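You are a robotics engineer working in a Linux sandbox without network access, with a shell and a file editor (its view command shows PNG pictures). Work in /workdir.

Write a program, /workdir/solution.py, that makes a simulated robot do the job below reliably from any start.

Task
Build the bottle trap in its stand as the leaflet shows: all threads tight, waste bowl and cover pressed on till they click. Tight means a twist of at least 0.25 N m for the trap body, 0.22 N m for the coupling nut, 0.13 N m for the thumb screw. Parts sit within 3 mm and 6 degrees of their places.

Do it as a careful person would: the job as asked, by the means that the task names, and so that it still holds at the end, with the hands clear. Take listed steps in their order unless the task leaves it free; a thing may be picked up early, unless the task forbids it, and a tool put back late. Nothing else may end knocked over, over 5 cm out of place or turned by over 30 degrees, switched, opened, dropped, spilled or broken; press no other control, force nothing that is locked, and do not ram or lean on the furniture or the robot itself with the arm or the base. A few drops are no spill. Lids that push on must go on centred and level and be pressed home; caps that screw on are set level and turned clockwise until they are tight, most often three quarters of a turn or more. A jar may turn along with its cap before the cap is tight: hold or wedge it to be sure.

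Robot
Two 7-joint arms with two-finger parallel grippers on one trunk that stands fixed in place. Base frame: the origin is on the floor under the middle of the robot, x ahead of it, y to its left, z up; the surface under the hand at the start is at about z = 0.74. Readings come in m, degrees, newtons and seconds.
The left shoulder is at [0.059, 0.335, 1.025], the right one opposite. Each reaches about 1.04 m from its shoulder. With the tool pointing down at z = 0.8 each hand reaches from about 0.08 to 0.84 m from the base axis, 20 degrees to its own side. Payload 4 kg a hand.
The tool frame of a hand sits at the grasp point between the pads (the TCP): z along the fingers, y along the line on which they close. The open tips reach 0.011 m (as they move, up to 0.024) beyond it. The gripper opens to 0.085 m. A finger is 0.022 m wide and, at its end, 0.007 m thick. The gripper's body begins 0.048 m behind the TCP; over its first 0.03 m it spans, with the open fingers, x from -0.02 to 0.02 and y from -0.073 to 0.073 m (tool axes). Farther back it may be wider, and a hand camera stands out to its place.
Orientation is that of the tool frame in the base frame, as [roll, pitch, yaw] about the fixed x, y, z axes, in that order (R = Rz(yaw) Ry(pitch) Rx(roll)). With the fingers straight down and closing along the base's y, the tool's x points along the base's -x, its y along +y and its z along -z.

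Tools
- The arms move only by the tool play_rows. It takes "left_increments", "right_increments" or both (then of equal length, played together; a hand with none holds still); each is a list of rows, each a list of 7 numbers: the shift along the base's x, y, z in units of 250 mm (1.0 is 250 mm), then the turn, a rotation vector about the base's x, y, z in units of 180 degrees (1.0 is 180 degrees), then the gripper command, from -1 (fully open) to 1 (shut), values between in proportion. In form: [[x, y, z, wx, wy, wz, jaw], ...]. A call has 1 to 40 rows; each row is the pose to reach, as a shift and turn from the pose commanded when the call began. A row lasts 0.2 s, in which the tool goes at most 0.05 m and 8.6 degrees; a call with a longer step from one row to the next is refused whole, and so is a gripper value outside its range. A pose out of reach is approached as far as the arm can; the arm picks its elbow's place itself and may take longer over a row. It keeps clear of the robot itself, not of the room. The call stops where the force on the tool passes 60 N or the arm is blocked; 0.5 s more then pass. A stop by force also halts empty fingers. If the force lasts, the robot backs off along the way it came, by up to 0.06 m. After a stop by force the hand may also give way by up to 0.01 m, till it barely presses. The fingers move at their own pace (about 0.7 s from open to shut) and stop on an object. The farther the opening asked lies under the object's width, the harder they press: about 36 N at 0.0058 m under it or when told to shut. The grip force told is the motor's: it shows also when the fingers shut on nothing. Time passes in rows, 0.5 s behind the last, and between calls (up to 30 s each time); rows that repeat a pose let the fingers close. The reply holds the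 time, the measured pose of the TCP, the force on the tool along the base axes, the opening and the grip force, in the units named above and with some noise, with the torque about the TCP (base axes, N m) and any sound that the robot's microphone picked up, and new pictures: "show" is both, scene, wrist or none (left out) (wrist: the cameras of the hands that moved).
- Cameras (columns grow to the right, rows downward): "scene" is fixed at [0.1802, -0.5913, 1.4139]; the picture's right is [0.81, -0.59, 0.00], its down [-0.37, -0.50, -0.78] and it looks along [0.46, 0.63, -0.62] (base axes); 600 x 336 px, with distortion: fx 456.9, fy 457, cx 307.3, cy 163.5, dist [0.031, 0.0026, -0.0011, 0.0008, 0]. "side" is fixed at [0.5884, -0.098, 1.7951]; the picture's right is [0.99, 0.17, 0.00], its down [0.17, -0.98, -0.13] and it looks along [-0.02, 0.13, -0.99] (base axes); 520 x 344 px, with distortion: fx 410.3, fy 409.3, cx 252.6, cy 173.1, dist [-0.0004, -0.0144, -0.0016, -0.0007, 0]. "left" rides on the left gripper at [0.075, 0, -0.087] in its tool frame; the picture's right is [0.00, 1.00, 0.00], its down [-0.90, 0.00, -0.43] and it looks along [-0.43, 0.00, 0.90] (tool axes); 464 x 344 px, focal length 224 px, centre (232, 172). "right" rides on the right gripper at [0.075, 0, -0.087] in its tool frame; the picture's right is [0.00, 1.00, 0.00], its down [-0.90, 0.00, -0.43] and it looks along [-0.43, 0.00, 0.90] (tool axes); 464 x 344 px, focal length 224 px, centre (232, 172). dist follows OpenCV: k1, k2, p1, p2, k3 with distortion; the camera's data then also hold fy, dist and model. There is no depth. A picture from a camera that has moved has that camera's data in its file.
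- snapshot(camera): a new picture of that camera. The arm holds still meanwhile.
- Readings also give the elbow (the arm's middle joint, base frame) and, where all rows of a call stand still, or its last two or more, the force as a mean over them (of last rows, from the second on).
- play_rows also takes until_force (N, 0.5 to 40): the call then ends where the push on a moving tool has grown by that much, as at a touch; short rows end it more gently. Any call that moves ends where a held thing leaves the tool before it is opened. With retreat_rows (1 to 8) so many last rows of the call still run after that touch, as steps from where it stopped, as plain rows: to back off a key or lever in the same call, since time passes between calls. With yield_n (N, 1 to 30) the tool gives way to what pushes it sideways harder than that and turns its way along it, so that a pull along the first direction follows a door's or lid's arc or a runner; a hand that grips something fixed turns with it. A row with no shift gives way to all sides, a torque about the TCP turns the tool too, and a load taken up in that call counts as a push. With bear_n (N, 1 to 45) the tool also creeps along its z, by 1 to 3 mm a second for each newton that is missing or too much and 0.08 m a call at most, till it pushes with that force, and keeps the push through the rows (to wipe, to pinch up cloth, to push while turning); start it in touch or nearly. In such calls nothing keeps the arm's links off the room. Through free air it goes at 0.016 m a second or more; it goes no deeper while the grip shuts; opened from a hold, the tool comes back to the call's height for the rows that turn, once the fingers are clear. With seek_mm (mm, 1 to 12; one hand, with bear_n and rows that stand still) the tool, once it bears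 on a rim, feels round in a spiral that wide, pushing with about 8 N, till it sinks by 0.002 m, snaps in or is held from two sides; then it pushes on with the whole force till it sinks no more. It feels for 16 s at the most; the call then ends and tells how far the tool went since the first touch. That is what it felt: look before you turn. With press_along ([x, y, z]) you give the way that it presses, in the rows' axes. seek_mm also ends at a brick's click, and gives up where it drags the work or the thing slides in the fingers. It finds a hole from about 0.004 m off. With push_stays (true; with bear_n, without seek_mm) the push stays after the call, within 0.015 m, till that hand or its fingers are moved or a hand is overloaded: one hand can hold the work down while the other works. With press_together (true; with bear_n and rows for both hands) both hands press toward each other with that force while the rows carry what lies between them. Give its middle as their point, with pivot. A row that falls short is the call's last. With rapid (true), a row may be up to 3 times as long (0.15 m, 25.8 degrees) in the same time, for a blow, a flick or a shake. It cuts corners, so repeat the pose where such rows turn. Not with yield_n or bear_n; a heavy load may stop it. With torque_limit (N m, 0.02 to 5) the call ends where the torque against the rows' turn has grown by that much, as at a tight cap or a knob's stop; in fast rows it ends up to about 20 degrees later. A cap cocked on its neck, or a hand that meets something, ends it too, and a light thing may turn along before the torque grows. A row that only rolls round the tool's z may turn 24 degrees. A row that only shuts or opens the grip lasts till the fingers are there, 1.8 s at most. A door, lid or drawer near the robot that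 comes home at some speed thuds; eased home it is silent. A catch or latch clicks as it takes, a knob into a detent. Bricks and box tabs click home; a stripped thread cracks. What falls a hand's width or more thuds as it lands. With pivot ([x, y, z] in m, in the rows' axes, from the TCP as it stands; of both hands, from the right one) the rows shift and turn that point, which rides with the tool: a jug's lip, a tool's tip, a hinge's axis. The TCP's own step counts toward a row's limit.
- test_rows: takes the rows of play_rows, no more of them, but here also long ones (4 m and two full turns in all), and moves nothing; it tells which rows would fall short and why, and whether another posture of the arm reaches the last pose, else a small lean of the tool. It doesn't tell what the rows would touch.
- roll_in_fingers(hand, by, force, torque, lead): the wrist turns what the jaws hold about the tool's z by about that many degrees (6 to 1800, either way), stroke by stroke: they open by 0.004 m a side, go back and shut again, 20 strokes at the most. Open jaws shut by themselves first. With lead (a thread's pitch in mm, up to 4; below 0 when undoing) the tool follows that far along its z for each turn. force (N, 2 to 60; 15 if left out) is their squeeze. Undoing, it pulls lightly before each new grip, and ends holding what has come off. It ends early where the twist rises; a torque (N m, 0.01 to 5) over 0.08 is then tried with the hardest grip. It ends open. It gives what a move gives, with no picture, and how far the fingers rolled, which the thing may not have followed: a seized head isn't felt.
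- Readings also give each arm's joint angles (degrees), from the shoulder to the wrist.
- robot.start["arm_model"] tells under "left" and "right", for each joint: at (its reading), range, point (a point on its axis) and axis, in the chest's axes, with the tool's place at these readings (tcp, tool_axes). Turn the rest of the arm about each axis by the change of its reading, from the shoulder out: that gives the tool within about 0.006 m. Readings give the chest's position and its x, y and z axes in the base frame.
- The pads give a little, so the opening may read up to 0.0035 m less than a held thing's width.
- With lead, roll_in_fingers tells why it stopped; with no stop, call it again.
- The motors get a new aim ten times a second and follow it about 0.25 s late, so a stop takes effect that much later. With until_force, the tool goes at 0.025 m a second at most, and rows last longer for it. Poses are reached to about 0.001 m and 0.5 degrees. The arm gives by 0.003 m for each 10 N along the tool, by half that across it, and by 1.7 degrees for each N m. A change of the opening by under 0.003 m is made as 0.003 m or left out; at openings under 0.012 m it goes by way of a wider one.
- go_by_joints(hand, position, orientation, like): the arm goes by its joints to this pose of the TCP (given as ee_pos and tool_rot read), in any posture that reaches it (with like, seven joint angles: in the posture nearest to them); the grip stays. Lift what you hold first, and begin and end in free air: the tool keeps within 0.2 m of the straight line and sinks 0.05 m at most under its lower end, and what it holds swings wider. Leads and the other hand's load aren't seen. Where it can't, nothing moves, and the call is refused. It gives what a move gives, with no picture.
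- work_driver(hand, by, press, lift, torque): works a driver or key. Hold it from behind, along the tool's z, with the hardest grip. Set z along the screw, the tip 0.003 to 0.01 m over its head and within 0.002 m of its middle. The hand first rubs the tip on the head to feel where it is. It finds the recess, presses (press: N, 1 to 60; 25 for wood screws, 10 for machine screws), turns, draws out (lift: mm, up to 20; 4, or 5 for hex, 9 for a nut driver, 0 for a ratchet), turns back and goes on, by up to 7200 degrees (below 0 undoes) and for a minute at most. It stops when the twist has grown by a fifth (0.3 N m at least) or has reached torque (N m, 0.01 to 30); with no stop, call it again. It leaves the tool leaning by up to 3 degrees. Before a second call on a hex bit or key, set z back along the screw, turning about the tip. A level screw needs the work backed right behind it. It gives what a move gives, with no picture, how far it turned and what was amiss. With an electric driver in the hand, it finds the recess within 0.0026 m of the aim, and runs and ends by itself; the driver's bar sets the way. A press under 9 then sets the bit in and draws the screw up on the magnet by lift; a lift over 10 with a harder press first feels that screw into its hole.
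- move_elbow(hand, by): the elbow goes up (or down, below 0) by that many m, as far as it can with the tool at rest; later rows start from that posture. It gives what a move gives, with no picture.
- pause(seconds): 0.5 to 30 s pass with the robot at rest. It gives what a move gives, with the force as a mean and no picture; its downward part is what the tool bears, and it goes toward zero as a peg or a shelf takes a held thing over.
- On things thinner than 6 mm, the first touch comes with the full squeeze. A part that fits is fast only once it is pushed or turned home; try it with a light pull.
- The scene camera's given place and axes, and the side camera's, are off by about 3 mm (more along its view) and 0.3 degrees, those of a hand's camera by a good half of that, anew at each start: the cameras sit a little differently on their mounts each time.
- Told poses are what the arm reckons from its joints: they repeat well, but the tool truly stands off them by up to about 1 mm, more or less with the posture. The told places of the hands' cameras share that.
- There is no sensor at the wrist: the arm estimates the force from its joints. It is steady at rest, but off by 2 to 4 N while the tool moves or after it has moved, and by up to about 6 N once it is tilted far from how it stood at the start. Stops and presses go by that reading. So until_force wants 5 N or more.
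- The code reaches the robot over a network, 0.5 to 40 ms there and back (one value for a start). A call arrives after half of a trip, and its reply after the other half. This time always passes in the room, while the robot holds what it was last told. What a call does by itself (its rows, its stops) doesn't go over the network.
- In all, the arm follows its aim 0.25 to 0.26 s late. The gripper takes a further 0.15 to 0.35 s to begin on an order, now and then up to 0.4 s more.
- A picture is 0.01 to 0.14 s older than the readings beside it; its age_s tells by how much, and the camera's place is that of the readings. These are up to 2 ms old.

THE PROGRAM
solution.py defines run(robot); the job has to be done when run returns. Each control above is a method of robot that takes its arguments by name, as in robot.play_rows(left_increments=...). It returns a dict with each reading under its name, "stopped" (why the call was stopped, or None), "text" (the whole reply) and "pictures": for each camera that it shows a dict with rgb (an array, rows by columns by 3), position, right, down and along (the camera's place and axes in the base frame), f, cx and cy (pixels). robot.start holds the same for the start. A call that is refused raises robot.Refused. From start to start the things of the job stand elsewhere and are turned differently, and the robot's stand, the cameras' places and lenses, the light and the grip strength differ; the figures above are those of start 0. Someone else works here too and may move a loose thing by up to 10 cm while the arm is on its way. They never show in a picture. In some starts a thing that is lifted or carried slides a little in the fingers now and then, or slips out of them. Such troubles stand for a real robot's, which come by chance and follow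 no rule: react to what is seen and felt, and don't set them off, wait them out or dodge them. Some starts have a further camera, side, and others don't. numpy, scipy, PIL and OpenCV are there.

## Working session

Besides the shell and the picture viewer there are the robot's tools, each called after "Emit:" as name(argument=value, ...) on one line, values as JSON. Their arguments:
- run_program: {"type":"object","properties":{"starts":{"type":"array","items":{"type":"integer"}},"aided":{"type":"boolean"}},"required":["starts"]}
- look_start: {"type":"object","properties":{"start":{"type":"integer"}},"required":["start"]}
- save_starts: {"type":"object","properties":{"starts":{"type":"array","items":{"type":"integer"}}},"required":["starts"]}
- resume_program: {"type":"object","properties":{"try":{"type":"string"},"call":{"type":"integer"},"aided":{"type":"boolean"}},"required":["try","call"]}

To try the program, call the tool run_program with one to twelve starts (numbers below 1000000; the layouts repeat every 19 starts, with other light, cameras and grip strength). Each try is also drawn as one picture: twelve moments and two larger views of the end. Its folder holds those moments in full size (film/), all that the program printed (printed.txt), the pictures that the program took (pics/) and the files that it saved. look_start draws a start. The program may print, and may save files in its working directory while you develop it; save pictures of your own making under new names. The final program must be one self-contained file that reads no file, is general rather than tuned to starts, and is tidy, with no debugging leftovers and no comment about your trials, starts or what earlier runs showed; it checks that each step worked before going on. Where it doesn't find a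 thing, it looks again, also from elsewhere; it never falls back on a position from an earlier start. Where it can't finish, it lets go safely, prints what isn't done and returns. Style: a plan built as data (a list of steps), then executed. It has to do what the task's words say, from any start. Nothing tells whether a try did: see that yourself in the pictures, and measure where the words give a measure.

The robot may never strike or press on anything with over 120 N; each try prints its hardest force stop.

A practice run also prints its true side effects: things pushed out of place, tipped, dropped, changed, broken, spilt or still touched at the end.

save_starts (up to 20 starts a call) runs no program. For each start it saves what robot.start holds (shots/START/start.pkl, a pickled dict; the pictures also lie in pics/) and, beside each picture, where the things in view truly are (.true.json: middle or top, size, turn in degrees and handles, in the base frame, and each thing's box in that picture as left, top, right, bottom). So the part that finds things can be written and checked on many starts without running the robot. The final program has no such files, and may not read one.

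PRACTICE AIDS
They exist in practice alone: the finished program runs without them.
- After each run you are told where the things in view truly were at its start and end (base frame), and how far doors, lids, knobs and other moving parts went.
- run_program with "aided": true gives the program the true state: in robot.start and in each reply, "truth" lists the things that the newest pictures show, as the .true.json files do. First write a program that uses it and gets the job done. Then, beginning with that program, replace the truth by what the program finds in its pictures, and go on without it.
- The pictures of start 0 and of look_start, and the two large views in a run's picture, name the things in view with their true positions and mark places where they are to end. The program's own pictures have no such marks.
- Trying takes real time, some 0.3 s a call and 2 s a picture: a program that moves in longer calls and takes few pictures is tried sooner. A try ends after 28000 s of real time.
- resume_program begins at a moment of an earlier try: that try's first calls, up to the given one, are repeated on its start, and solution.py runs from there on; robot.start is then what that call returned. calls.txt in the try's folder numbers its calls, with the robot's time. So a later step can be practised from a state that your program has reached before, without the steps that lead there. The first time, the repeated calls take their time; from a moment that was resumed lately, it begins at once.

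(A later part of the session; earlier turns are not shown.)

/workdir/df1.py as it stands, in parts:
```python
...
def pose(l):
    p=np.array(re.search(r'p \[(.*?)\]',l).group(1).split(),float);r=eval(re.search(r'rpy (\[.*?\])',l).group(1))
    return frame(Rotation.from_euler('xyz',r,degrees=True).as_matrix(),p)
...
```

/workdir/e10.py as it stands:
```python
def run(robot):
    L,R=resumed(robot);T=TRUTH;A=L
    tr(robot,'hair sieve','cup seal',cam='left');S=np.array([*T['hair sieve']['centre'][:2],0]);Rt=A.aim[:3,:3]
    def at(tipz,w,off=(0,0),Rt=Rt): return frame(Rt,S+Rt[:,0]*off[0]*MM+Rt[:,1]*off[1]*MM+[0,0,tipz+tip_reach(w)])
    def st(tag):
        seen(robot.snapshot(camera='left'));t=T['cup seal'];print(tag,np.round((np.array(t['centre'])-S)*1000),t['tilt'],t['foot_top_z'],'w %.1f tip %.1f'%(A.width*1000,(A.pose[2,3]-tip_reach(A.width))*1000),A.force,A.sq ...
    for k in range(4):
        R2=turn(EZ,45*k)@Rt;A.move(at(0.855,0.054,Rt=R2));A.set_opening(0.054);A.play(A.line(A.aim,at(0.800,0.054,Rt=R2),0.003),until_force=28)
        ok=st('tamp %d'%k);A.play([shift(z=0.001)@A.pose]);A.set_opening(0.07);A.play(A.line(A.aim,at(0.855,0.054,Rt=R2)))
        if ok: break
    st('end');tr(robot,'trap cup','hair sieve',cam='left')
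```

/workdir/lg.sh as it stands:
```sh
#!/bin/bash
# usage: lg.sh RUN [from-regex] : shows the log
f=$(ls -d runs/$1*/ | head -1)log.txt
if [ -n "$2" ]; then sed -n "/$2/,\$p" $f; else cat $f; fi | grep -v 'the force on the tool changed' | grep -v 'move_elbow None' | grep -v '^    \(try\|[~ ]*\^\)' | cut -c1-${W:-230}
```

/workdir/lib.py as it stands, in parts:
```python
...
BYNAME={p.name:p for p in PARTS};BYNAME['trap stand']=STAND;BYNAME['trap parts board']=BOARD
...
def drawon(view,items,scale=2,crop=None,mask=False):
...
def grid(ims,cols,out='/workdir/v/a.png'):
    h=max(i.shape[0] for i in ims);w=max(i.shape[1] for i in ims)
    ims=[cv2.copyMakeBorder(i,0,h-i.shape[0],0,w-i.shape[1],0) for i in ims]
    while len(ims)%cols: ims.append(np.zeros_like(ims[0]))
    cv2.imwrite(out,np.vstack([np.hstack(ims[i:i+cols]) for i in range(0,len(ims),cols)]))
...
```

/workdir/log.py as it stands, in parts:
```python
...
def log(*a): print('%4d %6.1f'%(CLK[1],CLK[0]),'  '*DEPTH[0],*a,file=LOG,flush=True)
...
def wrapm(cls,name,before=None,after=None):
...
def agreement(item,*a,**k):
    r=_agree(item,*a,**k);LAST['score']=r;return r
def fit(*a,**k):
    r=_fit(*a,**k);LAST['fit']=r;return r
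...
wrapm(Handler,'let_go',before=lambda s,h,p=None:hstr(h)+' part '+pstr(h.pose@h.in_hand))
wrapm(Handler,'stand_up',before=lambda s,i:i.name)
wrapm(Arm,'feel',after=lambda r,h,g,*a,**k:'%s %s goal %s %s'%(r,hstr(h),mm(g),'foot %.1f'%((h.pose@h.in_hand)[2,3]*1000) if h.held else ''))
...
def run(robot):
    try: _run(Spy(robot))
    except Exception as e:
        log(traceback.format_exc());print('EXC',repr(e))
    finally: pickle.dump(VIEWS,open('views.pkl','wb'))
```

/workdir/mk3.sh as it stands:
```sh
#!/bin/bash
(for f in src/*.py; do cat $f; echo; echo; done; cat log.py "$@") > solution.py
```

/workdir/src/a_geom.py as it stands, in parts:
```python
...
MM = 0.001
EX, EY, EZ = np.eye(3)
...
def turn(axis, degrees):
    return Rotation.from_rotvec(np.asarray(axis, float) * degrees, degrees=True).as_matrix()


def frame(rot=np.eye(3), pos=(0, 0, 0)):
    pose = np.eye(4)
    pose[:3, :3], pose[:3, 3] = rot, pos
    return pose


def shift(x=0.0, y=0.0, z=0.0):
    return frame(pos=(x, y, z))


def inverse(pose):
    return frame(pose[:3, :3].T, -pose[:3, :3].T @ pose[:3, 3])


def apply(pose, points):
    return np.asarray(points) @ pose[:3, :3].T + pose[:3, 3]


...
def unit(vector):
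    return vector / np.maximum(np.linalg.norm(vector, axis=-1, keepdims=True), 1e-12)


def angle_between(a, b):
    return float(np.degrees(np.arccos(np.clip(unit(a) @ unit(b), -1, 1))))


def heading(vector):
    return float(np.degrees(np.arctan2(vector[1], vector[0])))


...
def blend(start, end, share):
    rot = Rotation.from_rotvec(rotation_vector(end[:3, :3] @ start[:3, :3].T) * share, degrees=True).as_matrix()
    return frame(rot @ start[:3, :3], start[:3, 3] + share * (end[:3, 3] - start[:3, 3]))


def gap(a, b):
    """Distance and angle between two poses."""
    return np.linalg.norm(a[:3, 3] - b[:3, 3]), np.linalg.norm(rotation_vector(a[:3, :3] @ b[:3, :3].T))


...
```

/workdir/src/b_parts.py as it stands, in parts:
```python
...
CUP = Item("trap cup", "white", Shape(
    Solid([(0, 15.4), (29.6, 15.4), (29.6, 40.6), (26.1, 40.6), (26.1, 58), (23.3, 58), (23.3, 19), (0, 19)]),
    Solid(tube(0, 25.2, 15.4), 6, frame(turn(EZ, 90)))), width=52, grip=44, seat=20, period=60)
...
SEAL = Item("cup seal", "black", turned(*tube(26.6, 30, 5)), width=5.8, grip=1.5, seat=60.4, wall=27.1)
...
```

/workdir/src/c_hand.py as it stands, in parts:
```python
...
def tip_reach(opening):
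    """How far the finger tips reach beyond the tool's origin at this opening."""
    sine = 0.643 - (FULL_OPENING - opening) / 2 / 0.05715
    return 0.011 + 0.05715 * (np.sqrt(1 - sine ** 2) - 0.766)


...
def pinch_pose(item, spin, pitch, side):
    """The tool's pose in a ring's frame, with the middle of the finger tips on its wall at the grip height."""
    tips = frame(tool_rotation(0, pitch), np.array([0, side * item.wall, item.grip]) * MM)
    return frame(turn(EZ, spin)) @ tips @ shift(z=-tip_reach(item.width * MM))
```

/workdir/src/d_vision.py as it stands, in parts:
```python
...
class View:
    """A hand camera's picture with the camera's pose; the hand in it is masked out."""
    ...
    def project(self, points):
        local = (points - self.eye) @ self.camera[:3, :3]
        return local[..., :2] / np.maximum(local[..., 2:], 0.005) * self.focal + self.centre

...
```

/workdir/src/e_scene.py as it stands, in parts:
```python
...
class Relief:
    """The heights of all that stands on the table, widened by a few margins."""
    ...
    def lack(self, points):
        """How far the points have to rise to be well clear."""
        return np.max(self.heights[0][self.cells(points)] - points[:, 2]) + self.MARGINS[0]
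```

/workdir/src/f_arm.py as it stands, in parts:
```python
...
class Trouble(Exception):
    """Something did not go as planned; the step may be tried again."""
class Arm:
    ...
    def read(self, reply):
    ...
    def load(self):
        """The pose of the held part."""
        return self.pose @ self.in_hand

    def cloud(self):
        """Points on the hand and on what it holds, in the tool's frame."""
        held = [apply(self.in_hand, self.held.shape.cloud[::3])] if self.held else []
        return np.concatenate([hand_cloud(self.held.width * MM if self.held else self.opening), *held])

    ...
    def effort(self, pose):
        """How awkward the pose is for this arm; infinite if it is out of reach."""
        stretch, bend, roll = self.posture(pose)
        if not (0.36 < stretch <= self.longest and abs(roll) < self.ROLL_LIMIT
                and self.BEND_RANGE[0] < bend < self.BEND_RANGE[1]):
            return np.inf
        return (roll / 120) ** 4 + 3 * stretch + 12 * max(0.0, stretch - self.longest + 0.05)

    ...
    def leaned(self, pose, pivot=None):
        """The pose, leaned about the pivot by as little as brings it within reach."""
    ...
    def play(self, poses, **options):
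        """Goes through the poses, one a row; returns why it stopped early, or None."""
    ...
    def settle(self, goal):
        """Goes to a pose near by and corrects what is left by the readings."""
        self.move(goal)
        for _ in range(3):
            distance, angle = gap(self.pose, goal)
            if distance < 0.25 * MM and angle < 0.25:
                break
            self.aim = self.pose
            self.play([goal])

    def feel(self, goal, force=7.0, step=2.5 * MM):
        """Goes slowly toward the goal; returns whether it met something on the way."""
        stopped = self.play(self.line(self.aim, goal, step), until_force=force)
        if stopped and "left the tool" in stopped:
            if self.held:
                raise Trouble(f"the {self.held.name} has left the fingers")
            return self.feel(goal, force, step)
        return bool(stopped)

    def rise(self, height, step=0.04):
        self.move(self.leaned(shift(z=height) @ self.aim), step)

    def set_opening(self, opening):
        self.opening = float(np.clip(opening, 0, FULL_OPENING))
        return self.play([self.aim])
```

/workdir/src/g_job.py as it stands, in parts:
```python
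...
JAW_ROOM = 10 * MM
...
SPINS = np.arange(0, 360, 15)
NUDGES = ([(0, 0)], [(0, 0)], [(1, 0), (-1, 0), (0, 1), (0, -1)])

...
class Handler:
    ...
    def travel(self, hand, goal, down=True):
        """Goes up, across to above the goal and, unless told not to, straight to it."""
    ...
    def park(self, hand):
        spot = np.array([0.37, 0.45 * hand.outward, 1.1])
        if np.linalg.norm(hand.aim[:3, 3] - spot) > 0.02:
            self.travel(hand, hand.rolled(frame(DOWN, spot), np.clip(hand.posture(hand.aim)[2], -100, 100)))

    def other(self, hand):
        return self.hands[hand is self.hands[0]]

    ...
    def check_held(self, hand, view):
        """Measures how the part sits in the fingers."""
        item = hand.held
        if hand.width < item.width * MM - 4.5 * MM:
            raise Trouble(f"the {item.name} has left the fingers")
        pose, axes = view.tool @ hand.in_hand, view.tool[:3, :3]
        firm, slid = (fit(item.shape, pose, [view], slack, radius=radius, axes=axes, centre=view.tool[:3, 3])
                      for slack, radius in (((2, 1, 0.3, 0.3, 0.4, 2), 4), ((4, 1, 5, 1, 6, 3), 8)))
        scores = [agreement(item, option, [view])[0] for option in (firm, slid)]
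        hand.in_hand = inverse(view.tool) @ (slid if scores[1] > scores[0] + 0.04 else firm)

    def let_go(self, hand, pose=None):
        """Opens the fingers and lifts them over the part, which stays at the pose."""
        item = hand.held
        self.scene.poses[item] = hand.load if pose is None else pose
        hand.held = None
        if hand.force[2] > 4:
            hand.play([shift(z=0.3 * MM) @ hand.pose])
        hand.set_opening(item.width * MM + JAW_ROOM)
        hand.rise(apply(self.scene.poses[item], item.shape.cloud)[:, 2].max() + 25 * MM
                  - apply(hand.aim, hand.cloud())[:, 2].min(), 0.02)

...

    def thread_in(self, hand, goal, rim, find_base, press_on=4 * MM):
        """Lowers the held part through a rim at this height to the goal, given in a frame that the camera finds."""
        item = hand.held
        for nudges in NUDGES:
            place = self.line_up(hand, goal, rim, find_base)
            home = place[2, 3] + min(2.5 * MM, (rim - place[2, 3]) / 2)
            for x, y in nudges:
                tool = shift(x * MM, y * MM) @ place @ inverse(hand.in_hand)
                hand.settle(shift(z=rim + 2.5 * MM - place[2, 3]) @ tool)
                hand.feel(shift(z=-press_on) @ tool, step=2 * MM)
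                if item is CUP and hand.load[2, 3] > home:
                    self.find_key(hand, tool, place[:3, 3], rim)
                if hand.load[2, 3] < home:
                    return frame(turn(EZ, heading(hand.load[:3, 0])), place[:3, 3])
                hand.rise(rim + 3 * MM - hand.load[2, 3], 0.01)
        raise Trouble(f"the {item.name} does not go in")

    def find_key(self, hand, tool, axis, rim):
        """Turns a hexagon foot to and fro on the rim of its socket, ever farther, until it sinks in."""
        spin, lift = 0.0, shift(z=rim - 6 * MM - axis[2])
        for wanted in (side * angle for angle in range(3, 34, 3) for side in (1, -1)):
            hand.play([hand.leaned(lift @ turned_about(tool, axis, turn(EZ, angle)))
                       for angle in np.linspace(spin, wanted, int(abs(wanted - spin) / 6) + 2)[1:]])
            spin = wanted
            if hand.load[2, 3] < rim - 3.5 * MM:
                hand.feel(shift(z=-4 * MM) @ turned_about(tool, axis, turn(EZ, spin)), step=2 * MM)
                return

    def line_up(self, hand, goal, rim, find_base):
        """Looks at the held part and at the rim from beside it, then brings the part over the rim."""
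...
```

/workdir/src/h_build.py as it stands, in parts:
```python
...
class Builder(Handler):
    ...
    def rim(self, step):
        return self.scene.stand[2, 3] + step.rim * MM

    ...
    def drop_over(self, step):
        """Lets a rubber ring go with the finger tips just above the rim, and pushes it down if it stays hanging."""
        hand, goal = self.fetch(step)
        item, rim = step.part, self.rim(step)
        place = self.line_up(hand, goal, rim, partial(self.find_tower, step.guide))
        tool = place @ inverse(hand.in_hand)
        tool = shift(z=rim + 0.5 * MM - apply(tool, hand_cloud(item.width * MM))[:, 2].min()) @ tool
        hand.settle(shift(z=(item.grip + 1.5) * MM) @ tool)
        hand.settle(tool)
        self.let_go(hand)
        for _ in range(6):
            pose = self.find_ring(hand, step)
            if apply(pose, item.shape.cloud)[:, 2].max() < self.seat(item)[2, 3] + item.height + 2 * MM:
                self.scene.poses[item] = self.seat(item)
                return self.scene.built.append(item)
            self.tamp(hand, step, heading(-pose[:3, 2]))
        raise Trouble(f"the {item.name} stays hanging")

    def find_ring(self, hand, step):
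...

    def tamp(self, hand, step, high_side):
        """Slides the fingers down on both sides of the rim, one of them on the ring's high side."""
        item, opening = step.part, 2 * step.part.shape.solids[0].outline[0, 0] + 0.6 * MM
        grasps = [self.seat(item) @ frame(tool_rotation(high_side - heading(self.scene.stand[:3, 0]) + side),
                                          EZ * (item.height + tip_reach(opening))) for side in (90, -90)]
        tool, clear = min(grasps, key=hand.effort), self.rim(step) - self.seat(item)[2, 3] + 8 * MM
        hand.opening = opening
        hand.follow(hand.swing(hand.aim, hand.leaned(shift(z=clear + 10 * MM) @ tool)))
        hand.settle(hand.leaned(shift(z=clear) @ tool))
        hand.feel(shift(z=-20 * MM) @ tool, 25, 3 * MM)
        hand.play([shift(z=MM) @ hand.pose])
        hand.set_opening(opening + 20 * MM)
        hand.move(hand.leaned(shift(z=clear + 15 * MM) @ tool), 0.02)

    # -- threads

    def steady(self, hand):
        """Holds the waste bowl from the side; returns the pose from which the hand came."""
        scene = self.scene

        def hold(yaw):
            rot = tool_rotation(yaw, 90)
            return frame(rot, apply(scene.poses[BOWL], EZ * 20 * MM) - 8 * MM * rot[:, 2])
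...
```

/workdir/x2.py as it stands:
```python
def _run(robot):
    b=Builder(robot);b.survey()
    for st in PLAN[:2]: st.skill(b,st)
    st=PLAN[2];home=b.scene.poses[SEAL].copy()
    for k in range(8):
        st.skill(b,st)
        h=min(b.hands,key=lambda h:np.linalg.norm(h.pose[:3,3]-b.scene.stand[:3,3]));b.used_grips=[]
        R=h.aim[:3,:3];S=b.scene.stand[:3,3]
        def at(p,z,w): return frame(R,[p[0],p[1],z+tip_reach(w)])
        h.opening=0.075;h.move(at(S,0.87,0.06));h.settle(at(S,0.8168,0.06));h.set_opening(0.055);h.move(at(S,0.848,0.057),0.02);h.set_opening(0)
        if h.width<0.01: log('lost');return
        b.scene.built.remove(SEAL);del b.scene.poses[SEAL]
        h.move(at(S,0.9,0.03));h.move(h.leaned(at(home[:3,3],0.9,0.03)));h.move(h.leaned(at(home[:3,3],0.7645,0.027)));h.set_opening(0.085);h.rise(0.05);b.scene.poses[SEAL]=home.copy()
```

```bash
cd /workdir; python3 - <<'E'
p='src/g_job.py';s=open(p).read()
a=s.index("    def thread_in");b=s.index('    def find_key')
s=s[:a]+'''    def thread_in(self, hand, goal, rim, find_base, press_on=4 * MM):
        """Takes the held part through a rim at this height to the goal, given in a frame that the camera finds."""
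        for nudges in (NUDGES[:1], NUDGES[:1], NUDGES[1:]):
            place = self.line_up(hand, goal, rim, find_base)
            if self.lower(hand, place, rim, nudges, press_on):
                return frame(turn(EZ, heading(hand.load[:3, 0])), place[:3, 3])
        raise Trouble(f"the {hand.held.name} does not go in")

    def lower(self, hand, place, rim, nudges, press_on=4 * MM):
        """Lowers the held part by feel, with each nudge aside in turn; returns whether it got to its place."""
        home = place[2, 3] + min(2.5 * MM, (rim - place[2, 3]) / 2)
        for nudge in nudges:
            tool = shift(*nudge) @ place @ inverse(hand.in_hand)
            hand.settle(hand.leaned(shift(z=rim + 2.5 * MM - place[2, 3]) @ tool))
            hand.feel(shift(z=-press_on) @ tool, step=2 * MM)
            if hand.held is CUP and hand.load[2, 3] > home:
                self.find_key(hand, tool, place[:3, 3], rim)
            if hand.load[2, 3] < home:
                return True
            hand.rise(rim + 3 * MM - hand.load[2, 3], 0.01)
        return False

'''+s[b:]
s=s.replace("NUDGES = ([(0, 0)], [(0, 0)], [(1, 0), (-1, 0), (0, 1), (0, -1)])","NUDGES = np.array([(0, 0), (1, 0), (-1, 0), (0, 1), (0, -1)]) * MM")
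a=s.index("        pose, axes = view.tool @ hand.in_hand");b=s.index("        scores = [agreement(item, option")
s=s[:a]+'''        pose, tips = view.tool @ hand.in_hand, apply(view.tool, EZ * tip_reach(hand.width))
        snug = (0.7, 1, 0.5, 4, 1, 0.5) if item.wall else (2, 1, 0.3, 0.3, 0.4, 0.3)
        firm, slid = (fit(item.shape, pose, [view], slack, radius=radius, axes=view.tool[:3, :3], centre=tips)
                      for slack, radius in ((snug, 4), ((4, 1, 5, snug[3], 6, 3), 8)))
'''+s[b:]
open(p,'w').write(s)
p='src/h_build.py';s=open(p).read()
s=s.replace("self.tamp(hand, step, heading(-pose[:3, 2]))","hand = self.level_ring(step, pose)").replace("range(6):\n            pose = self.find_ring","range(4):\n            pose = self.find_ring")
s=s.replace("and pushes it down if it stays hanging","and helps it down if it stays hanging")
a=s.index("    def tamp");b=s.index("    # -- threads")
s=s[:a]+'''    def level_ring(self, step, pose):
        """Takes a hanging ring by its outside, which it bears while it is round a rim, levels it and carries it down."""
        item, seat = step.part, self.seat(step.part)
        outside = replace(item, width=np.ptp(item.shape.cloud[:, 0]) / MM, grip=-1)
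        tilt, hinge = angle_between(pose[:3, 2], EZ), unit(np.cross(pose[:3, 2], EZ))
        top = apply(pose, item.shape.cloud)[:, 2].max() - item.height
        level = frame(turn(hinge, tilt) @ pose[:3, :3], (*seat[:2, 3], top + MM))
        options = [(hand, pinch_pose(outside, heading(hinge @ pose[:3, :3]) + side, pitch, 0), abs(pitch))
                   for hand in self.hands for side in (90, -90) for pitch in range(-45, 46, 5)]
        hand, grasp, _ = min(options, key=lambda option: 0.02 * option[2] + sum(
            option[0].effort(place @ option[1]) for place in (pose, level)))
        self.park(self.other(hand))
        self.scene.poses[item], hand.opening = pose, outside.width * MM + JAW_ROOM
        self.travel(hand, shift(z=self.rim(step) + 0.03 - pose[2, 3]) @ pose @ grasp)
        hand.feel(pose @ grasp, step=4 * MM)
        hand.settle(pose @ grasp)
        hand.set_opening(outside.width * MM - 5 * MM)
        hand.held, hand.in_hand = outside, inverse(grasp)
        hand.play([blend(pose, level, share) @ grasp for share in np.arange(1, 9) / 8])
        self.lower(hand, frame(level[:3, :3], seat[:3, 3]), top, NUDGES)
        self.let_go(hand)
        del self.scene.poses[outside]
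        return hand

'''+s[b:]
open(p,'w').write(s)
p='src/f_arm.py';s=open(p).read()
a=s.index("        for _ in range(3):\n            distance, angle = gap(self.pose, goal)");b=s.index("    def feel")
s=s[:a]+'''        for _ in range(6):
            distance, angle = gap(self.pose, goal)
            if distance < 0.35 * MM and angle < 0.25:
                break
            self.aim = blend(goal, self.pose, 0.5)
            self.play([goal])

'''+s[b:]
open(p,'w').write(s)
p='src/g_job.py';s=open(p).read()
s=s.replace('''        hand.rise(apply(self.scene.poses[item], item.shape.cloud)[:, 2].max() + 25 * MM
                  - apply(hand.aim, hand.cloud())[:, 2].min(), 0.02)''','''        hand.rise(Relief(self.scene).lack(apply(hand.aim, hand.cloud())) + 10 * MM, 0.02)''')
open(p,'w').write(s)
p='log.py';s=open(p).read()
s=s.replace("wrapm(Handler,'stand_up'","wrapm(Arm,'settle',after=lambda r,h,g:SET.append((CLK[1],gap(h.pose,g)[0]*1000)));SET=[]\nwrapm(Builder,'level_ring',before=lambda *a:'')\nwrapm(Handler,'stand_up'")
s=s.replace("    finally: pickle","    finally: log('settle',np.round([e for _,e in SET],1));pickle")
open(p,'w').write(s)
E
./mk3.sh x2.py
```

```text
(no output)
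```

Emit:
run_program(starts=[7], aided=true)

```text
start 7: the program ran to its end; ended at 374 s after 281 calls; force stops 0; side effects: none; picture: runs/039_start7/film.png
truly, at the start (base frame, m): trap cup middle [0.461, 0.131, 0.785], turned -90.0 degrees; hair sieve middle [0.46, 0.032, 0.78], turned -22.0 degrees; cup seal middle [0.641, 0.131, 0.765], turned -90.0 degrees; dip pipe middle [0.551, 0.221, 0.819], turned -90.0 degrees; pipe washer middle [0.461, 0.221, 0.766], turned -90.0 degrees; slip ring middle [0.461, 0.306, 0.765], turned -90.0 degrees; waste gasket middle [0.551, -0.129, 0.765], turned -90.0 degrees; fibre washer middle [0.641, -0.129, 0.765], turned -90.0 degrees; waste strainer middle [0.478, -0.285, 0.765], turned -161.0 degrees; trap body middle [0.641, 0.241, 0.794], turned 90.0 degrees; coupling nut middle [0.544, 0.335, 0.77], turned 14.0 degrees; waste bowl middle [0.461, -0.129, 0.78], turned -90.0 degrees; thumb screw middle [0.492, -0.203, 0.765], turned -143.0 degrees; waste cover middle [0.59, -0.21, 0.765], turned 71.0 degrees; trap stand middle [0.586, 0.001, 0.773], turned -90.0 degrees; trap parts board middle [0.546, 0.001, 0.759], turned -90.0 degrees
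truly, at the end (base frame, m): trap cup middle [0.588, -0.002, 0.805], turned -90.0 degrees; hair sieve middle [0.588, -0.003, 0.819], turned -22.0 degrees; cup seal middle [0.588, -0.002, 0.818], turned -90.0 degrees; dip pipe middle [0.551, 0.221, 0.819], turned -90.0 degrees; pipe washer middle [0.461, 0.221, 0.766], turned -90.0 degrees; slip ring middle [0.461, 0.306, 0.765], turned -90.0 degrees; waste gasket middle [0.551, -0.129, 0.765], turned -90.0 degrees; fibre washer middle [0.641, -0.129, 0.765], turned -90.0 degrees; waste strainer middle [0.478, -0.285, 0.765], turned -161.0 degrees; trap body middle [0.641, 0.241, 0.794], turned 90.0 degrees; coupling nut middle [0.544, 0.335, 0.77], turned 14.0 degrees; waste bowl middle [0.461, -0.129, 0.78], turned -90.0 degrees; thumb screw middle [0.494, -0.206, 0.765], turned -54.0 degrees; waste cover middle [0.59, -0.21, 0.765], turned 71.0 degrees; trap stand middle [0.588, -0.002, 0.773], turned -90.0 degrees; trap parts board middle [0.546, 0.001, 0.759], turned -90.0 degrees
truly, parts that move: brown mailer left inner wall turns from 90 (shut) to 0 (open) degrees: 0 at the start, 0 to 0 on the way, 0 at the end; brown mailer left front ear turns from 90 (shut) to 0 (open) degrees: -0 at the start, -0 to -0 on the way, -0 at the end
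EXC Trouble('the right hand did not arrive (it fell short)')
```

```bash
cd /workdir; ./lg.sh 039 '==== cup seal' | grep -v 'confirm\|feel: F\|choose\|find_tower\|pick:'| head -120
```

```text
 120  181.1  drop_over ==== cup seal
 140  200.0    check_held: in hand [  0.2 -26.4  25.3] axis [  0.49   1.55 -57.28] | [571.4  53.2 856.5] yaw 0.1 tilt 1.8 TRUE [572.  54.] yaw -89.0 tilt 5 z [0.854, 0.865]
 153  209.8    let_go l [561.   -6.1 869.3] F[-0.2 -0.7  2.1] T[ 0.1  -0.12  0.23] w 5.2 g 34 part [586.    0.2 843.4] yaw 0.2 tilt 0.3
 161  218.5    find_ring: 0.52 [586.2  -0.4 823.3] yaw 180.0 tilt 11.7 high side 6 top 834.3 TRUE [586.   1.] yaw -89.0 tilt 14 z [0.817, 0.837]
 161  218.5    level_ring 
 184  257.2      let_go r [572.9   0.1 828.4] F[ 2.7 -1.9  6.6] T[0.37 0.42 0.07] w 59.2 g 17 part [586.2   1.6 815.9] yaw -179.9 tilt 0.6
 193  267.1    find_ring: 0.39 [585.4   1.8 817.1] yaw 0.2 tilt 3.0 high side -109 top 823.6 TRUE [586.   2.] yaw -91.0 tilt 0 z [0.816, 0.821]
 193  267.1    level_ring 
 215  297.3      feel: True r [581.5 -10.6 829.8] F[ 1.2 -1.2  0.1] T[ 0.17 -0.02 -0.05] w 59.2 g 21 goal [580.9 -10.6 824.8] foot 817.3
 215  297.3      let_go r [581.5 -10.6 829.8] F[ 1.2 -1.2  0.1] T[ 0.17 -0.02 -0.05] w 59.2 g 21 part [586.    2.  817.3] yaw -0.0 tilt 0.2
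 224  307.8    find_ring: 0.40 [586.5  -2.3 822. ] yaw -179.9 tilt 8.4 high side 6 top 831.3 TRUE [586.   3.] yaw -91.0 tilt 0 z [0.816, 0.821]
 224  307.8    level_ring 
 243  335.6      feel: True r [572.9  -2.9 836.3] F[1.8 0.2 0.6] T[0.07 0.37 0.08] w 58.4 g 13 goal [573.8  -4.7 824.8] foot 823.9
 252  343.2      feel: True r [574.9  -4.2 835. ] F[1.7 1.6 0.1] T[ 0.04  0.14 -0.18] w 58.4 g 13 goal [574.8  -4.7 824.8] foot 822.6
 260  351.9      feel: True r [572.7  -4.1 834.6] F[ 2.4  0.4 -0.2] T[-0.11  0.13 -0.29] w 58.4 g 13 goal [572.8  -4.7 824.8] foot 822.1
 266  357.6      feel: True r [573.8  -3.2 834.4] F[2.1 0.1 2. ] T[-0.12  0.33 -0.33] w 58.4 g 13 goal [573.8  -3.7 824.8] foot 822.0
 275  365.5      feel: True r [573.8  -4.9 834.8] F[1.9 3.  0.7] T[-0.03  0.08 -0.27] w 58.8 g 15 goal [573.8  -5.7 824.8] foot 822.4
 276  367.0      let_go r [574.3  -6.3 841.8] F[ 3.1  0.2 -1. ] T[-0.14  0.25 -0.23] w 58.8 g 17 part [587.6  -5.1 829.3] yaw -179.9 tilt 0.4
 281  374.1  Traceback (most recent call last):
  File "solution.py", line 1654, in run
  File "solution.py", line 1663, in _run
    st.skill(b,st)
  File "solution.py", line 1611, in g
  File "solution.py", line 1405, in drop_over
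    pose = self.find_ring(hand, step)
  File "solution.py", line 1611, in g
  File "solution.py", line 1418, in find_ring
    hand.follow(hand.swing(hand.aim, hand.rolled(hand.aim, roll - np.copysign(130, roll))))
  File "solution.py", line 893, in follow
    raise Trouble(f"the {self.side} hand did not arrive ({stopped or 'it fell short'})")
<run_path>.Trouble: the right hand did not arrive (it fell short)

 281  374.1  settle [0.3 0.9 0.3 0.6 0.6 0.3 0.3 0.3 0.2 0.3 0.4 1.1 0.9 0.4 0.3 0.7 0.5 0.2 0.3 0.6]
```

```bash
cd /workdir; cat >> lib.py <<'E'
def loadrun(run):
    d=_g.glob(f'/workdir/runs/{run}*/')[0];V=pickle.load(open(d+'views.pkl','rb'))
    fs=[f for f in sorted(_g.glob(d+'pics/*.png'),key=lambda f:int(f.split('/')[-1].split('_')[0])) if not f.split('/')[-1].startswith('000_')]
    assert len(fs)==len(V),(len(fs),len(V))
    for v,f in zip(V,fs): v['file']=f
    return V
def mkview(v):
    t=v['told'];pic=dict(rgb=cv2.imread(v['file'])[:,:,::-1],right=t[:3,0],down=t[:3,1],along=t[:3,2],position=t[:3,3],f=v['f'],cx=v['c'][0]+0.5,cy=v['c'][1]+0.5)
    return View(pic,v['tool'],v['w'],v['mount'],v['tint'])
def others_of(v,*wo): return [(BYNAME[n].shape,p) for n,p in v['poses'].items() if n not in [i.name for i in wo]]
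def around(view,point,half=60):
    u=view.project(np.array(point));u=np.clip(u,half,view.size-half);return (u[0]-half,u[1]-half,u[0]+half,u[1]+half)
E
python3 - <<'E'
exec(open('lib.py').read())
V=loadrun('039');ims=[]
for v in V:
    if v['call'] in (140,158,161,190,193,221,224) or 150<v['call']<230:
        w=mkview(v);P=v['stand']@shift(z=SEAL.seat*MM);print(v['call'],v['side'])
        ims.append(drawon(w,[(SEAL.shape,P)][:0],3.2,around(w,P[:3,3]+[0,0,0.01],62)))
grid(ims,4)
E
```

```text
140 left
157 left
161 left
189 right
193 right
219 right
224 right
```

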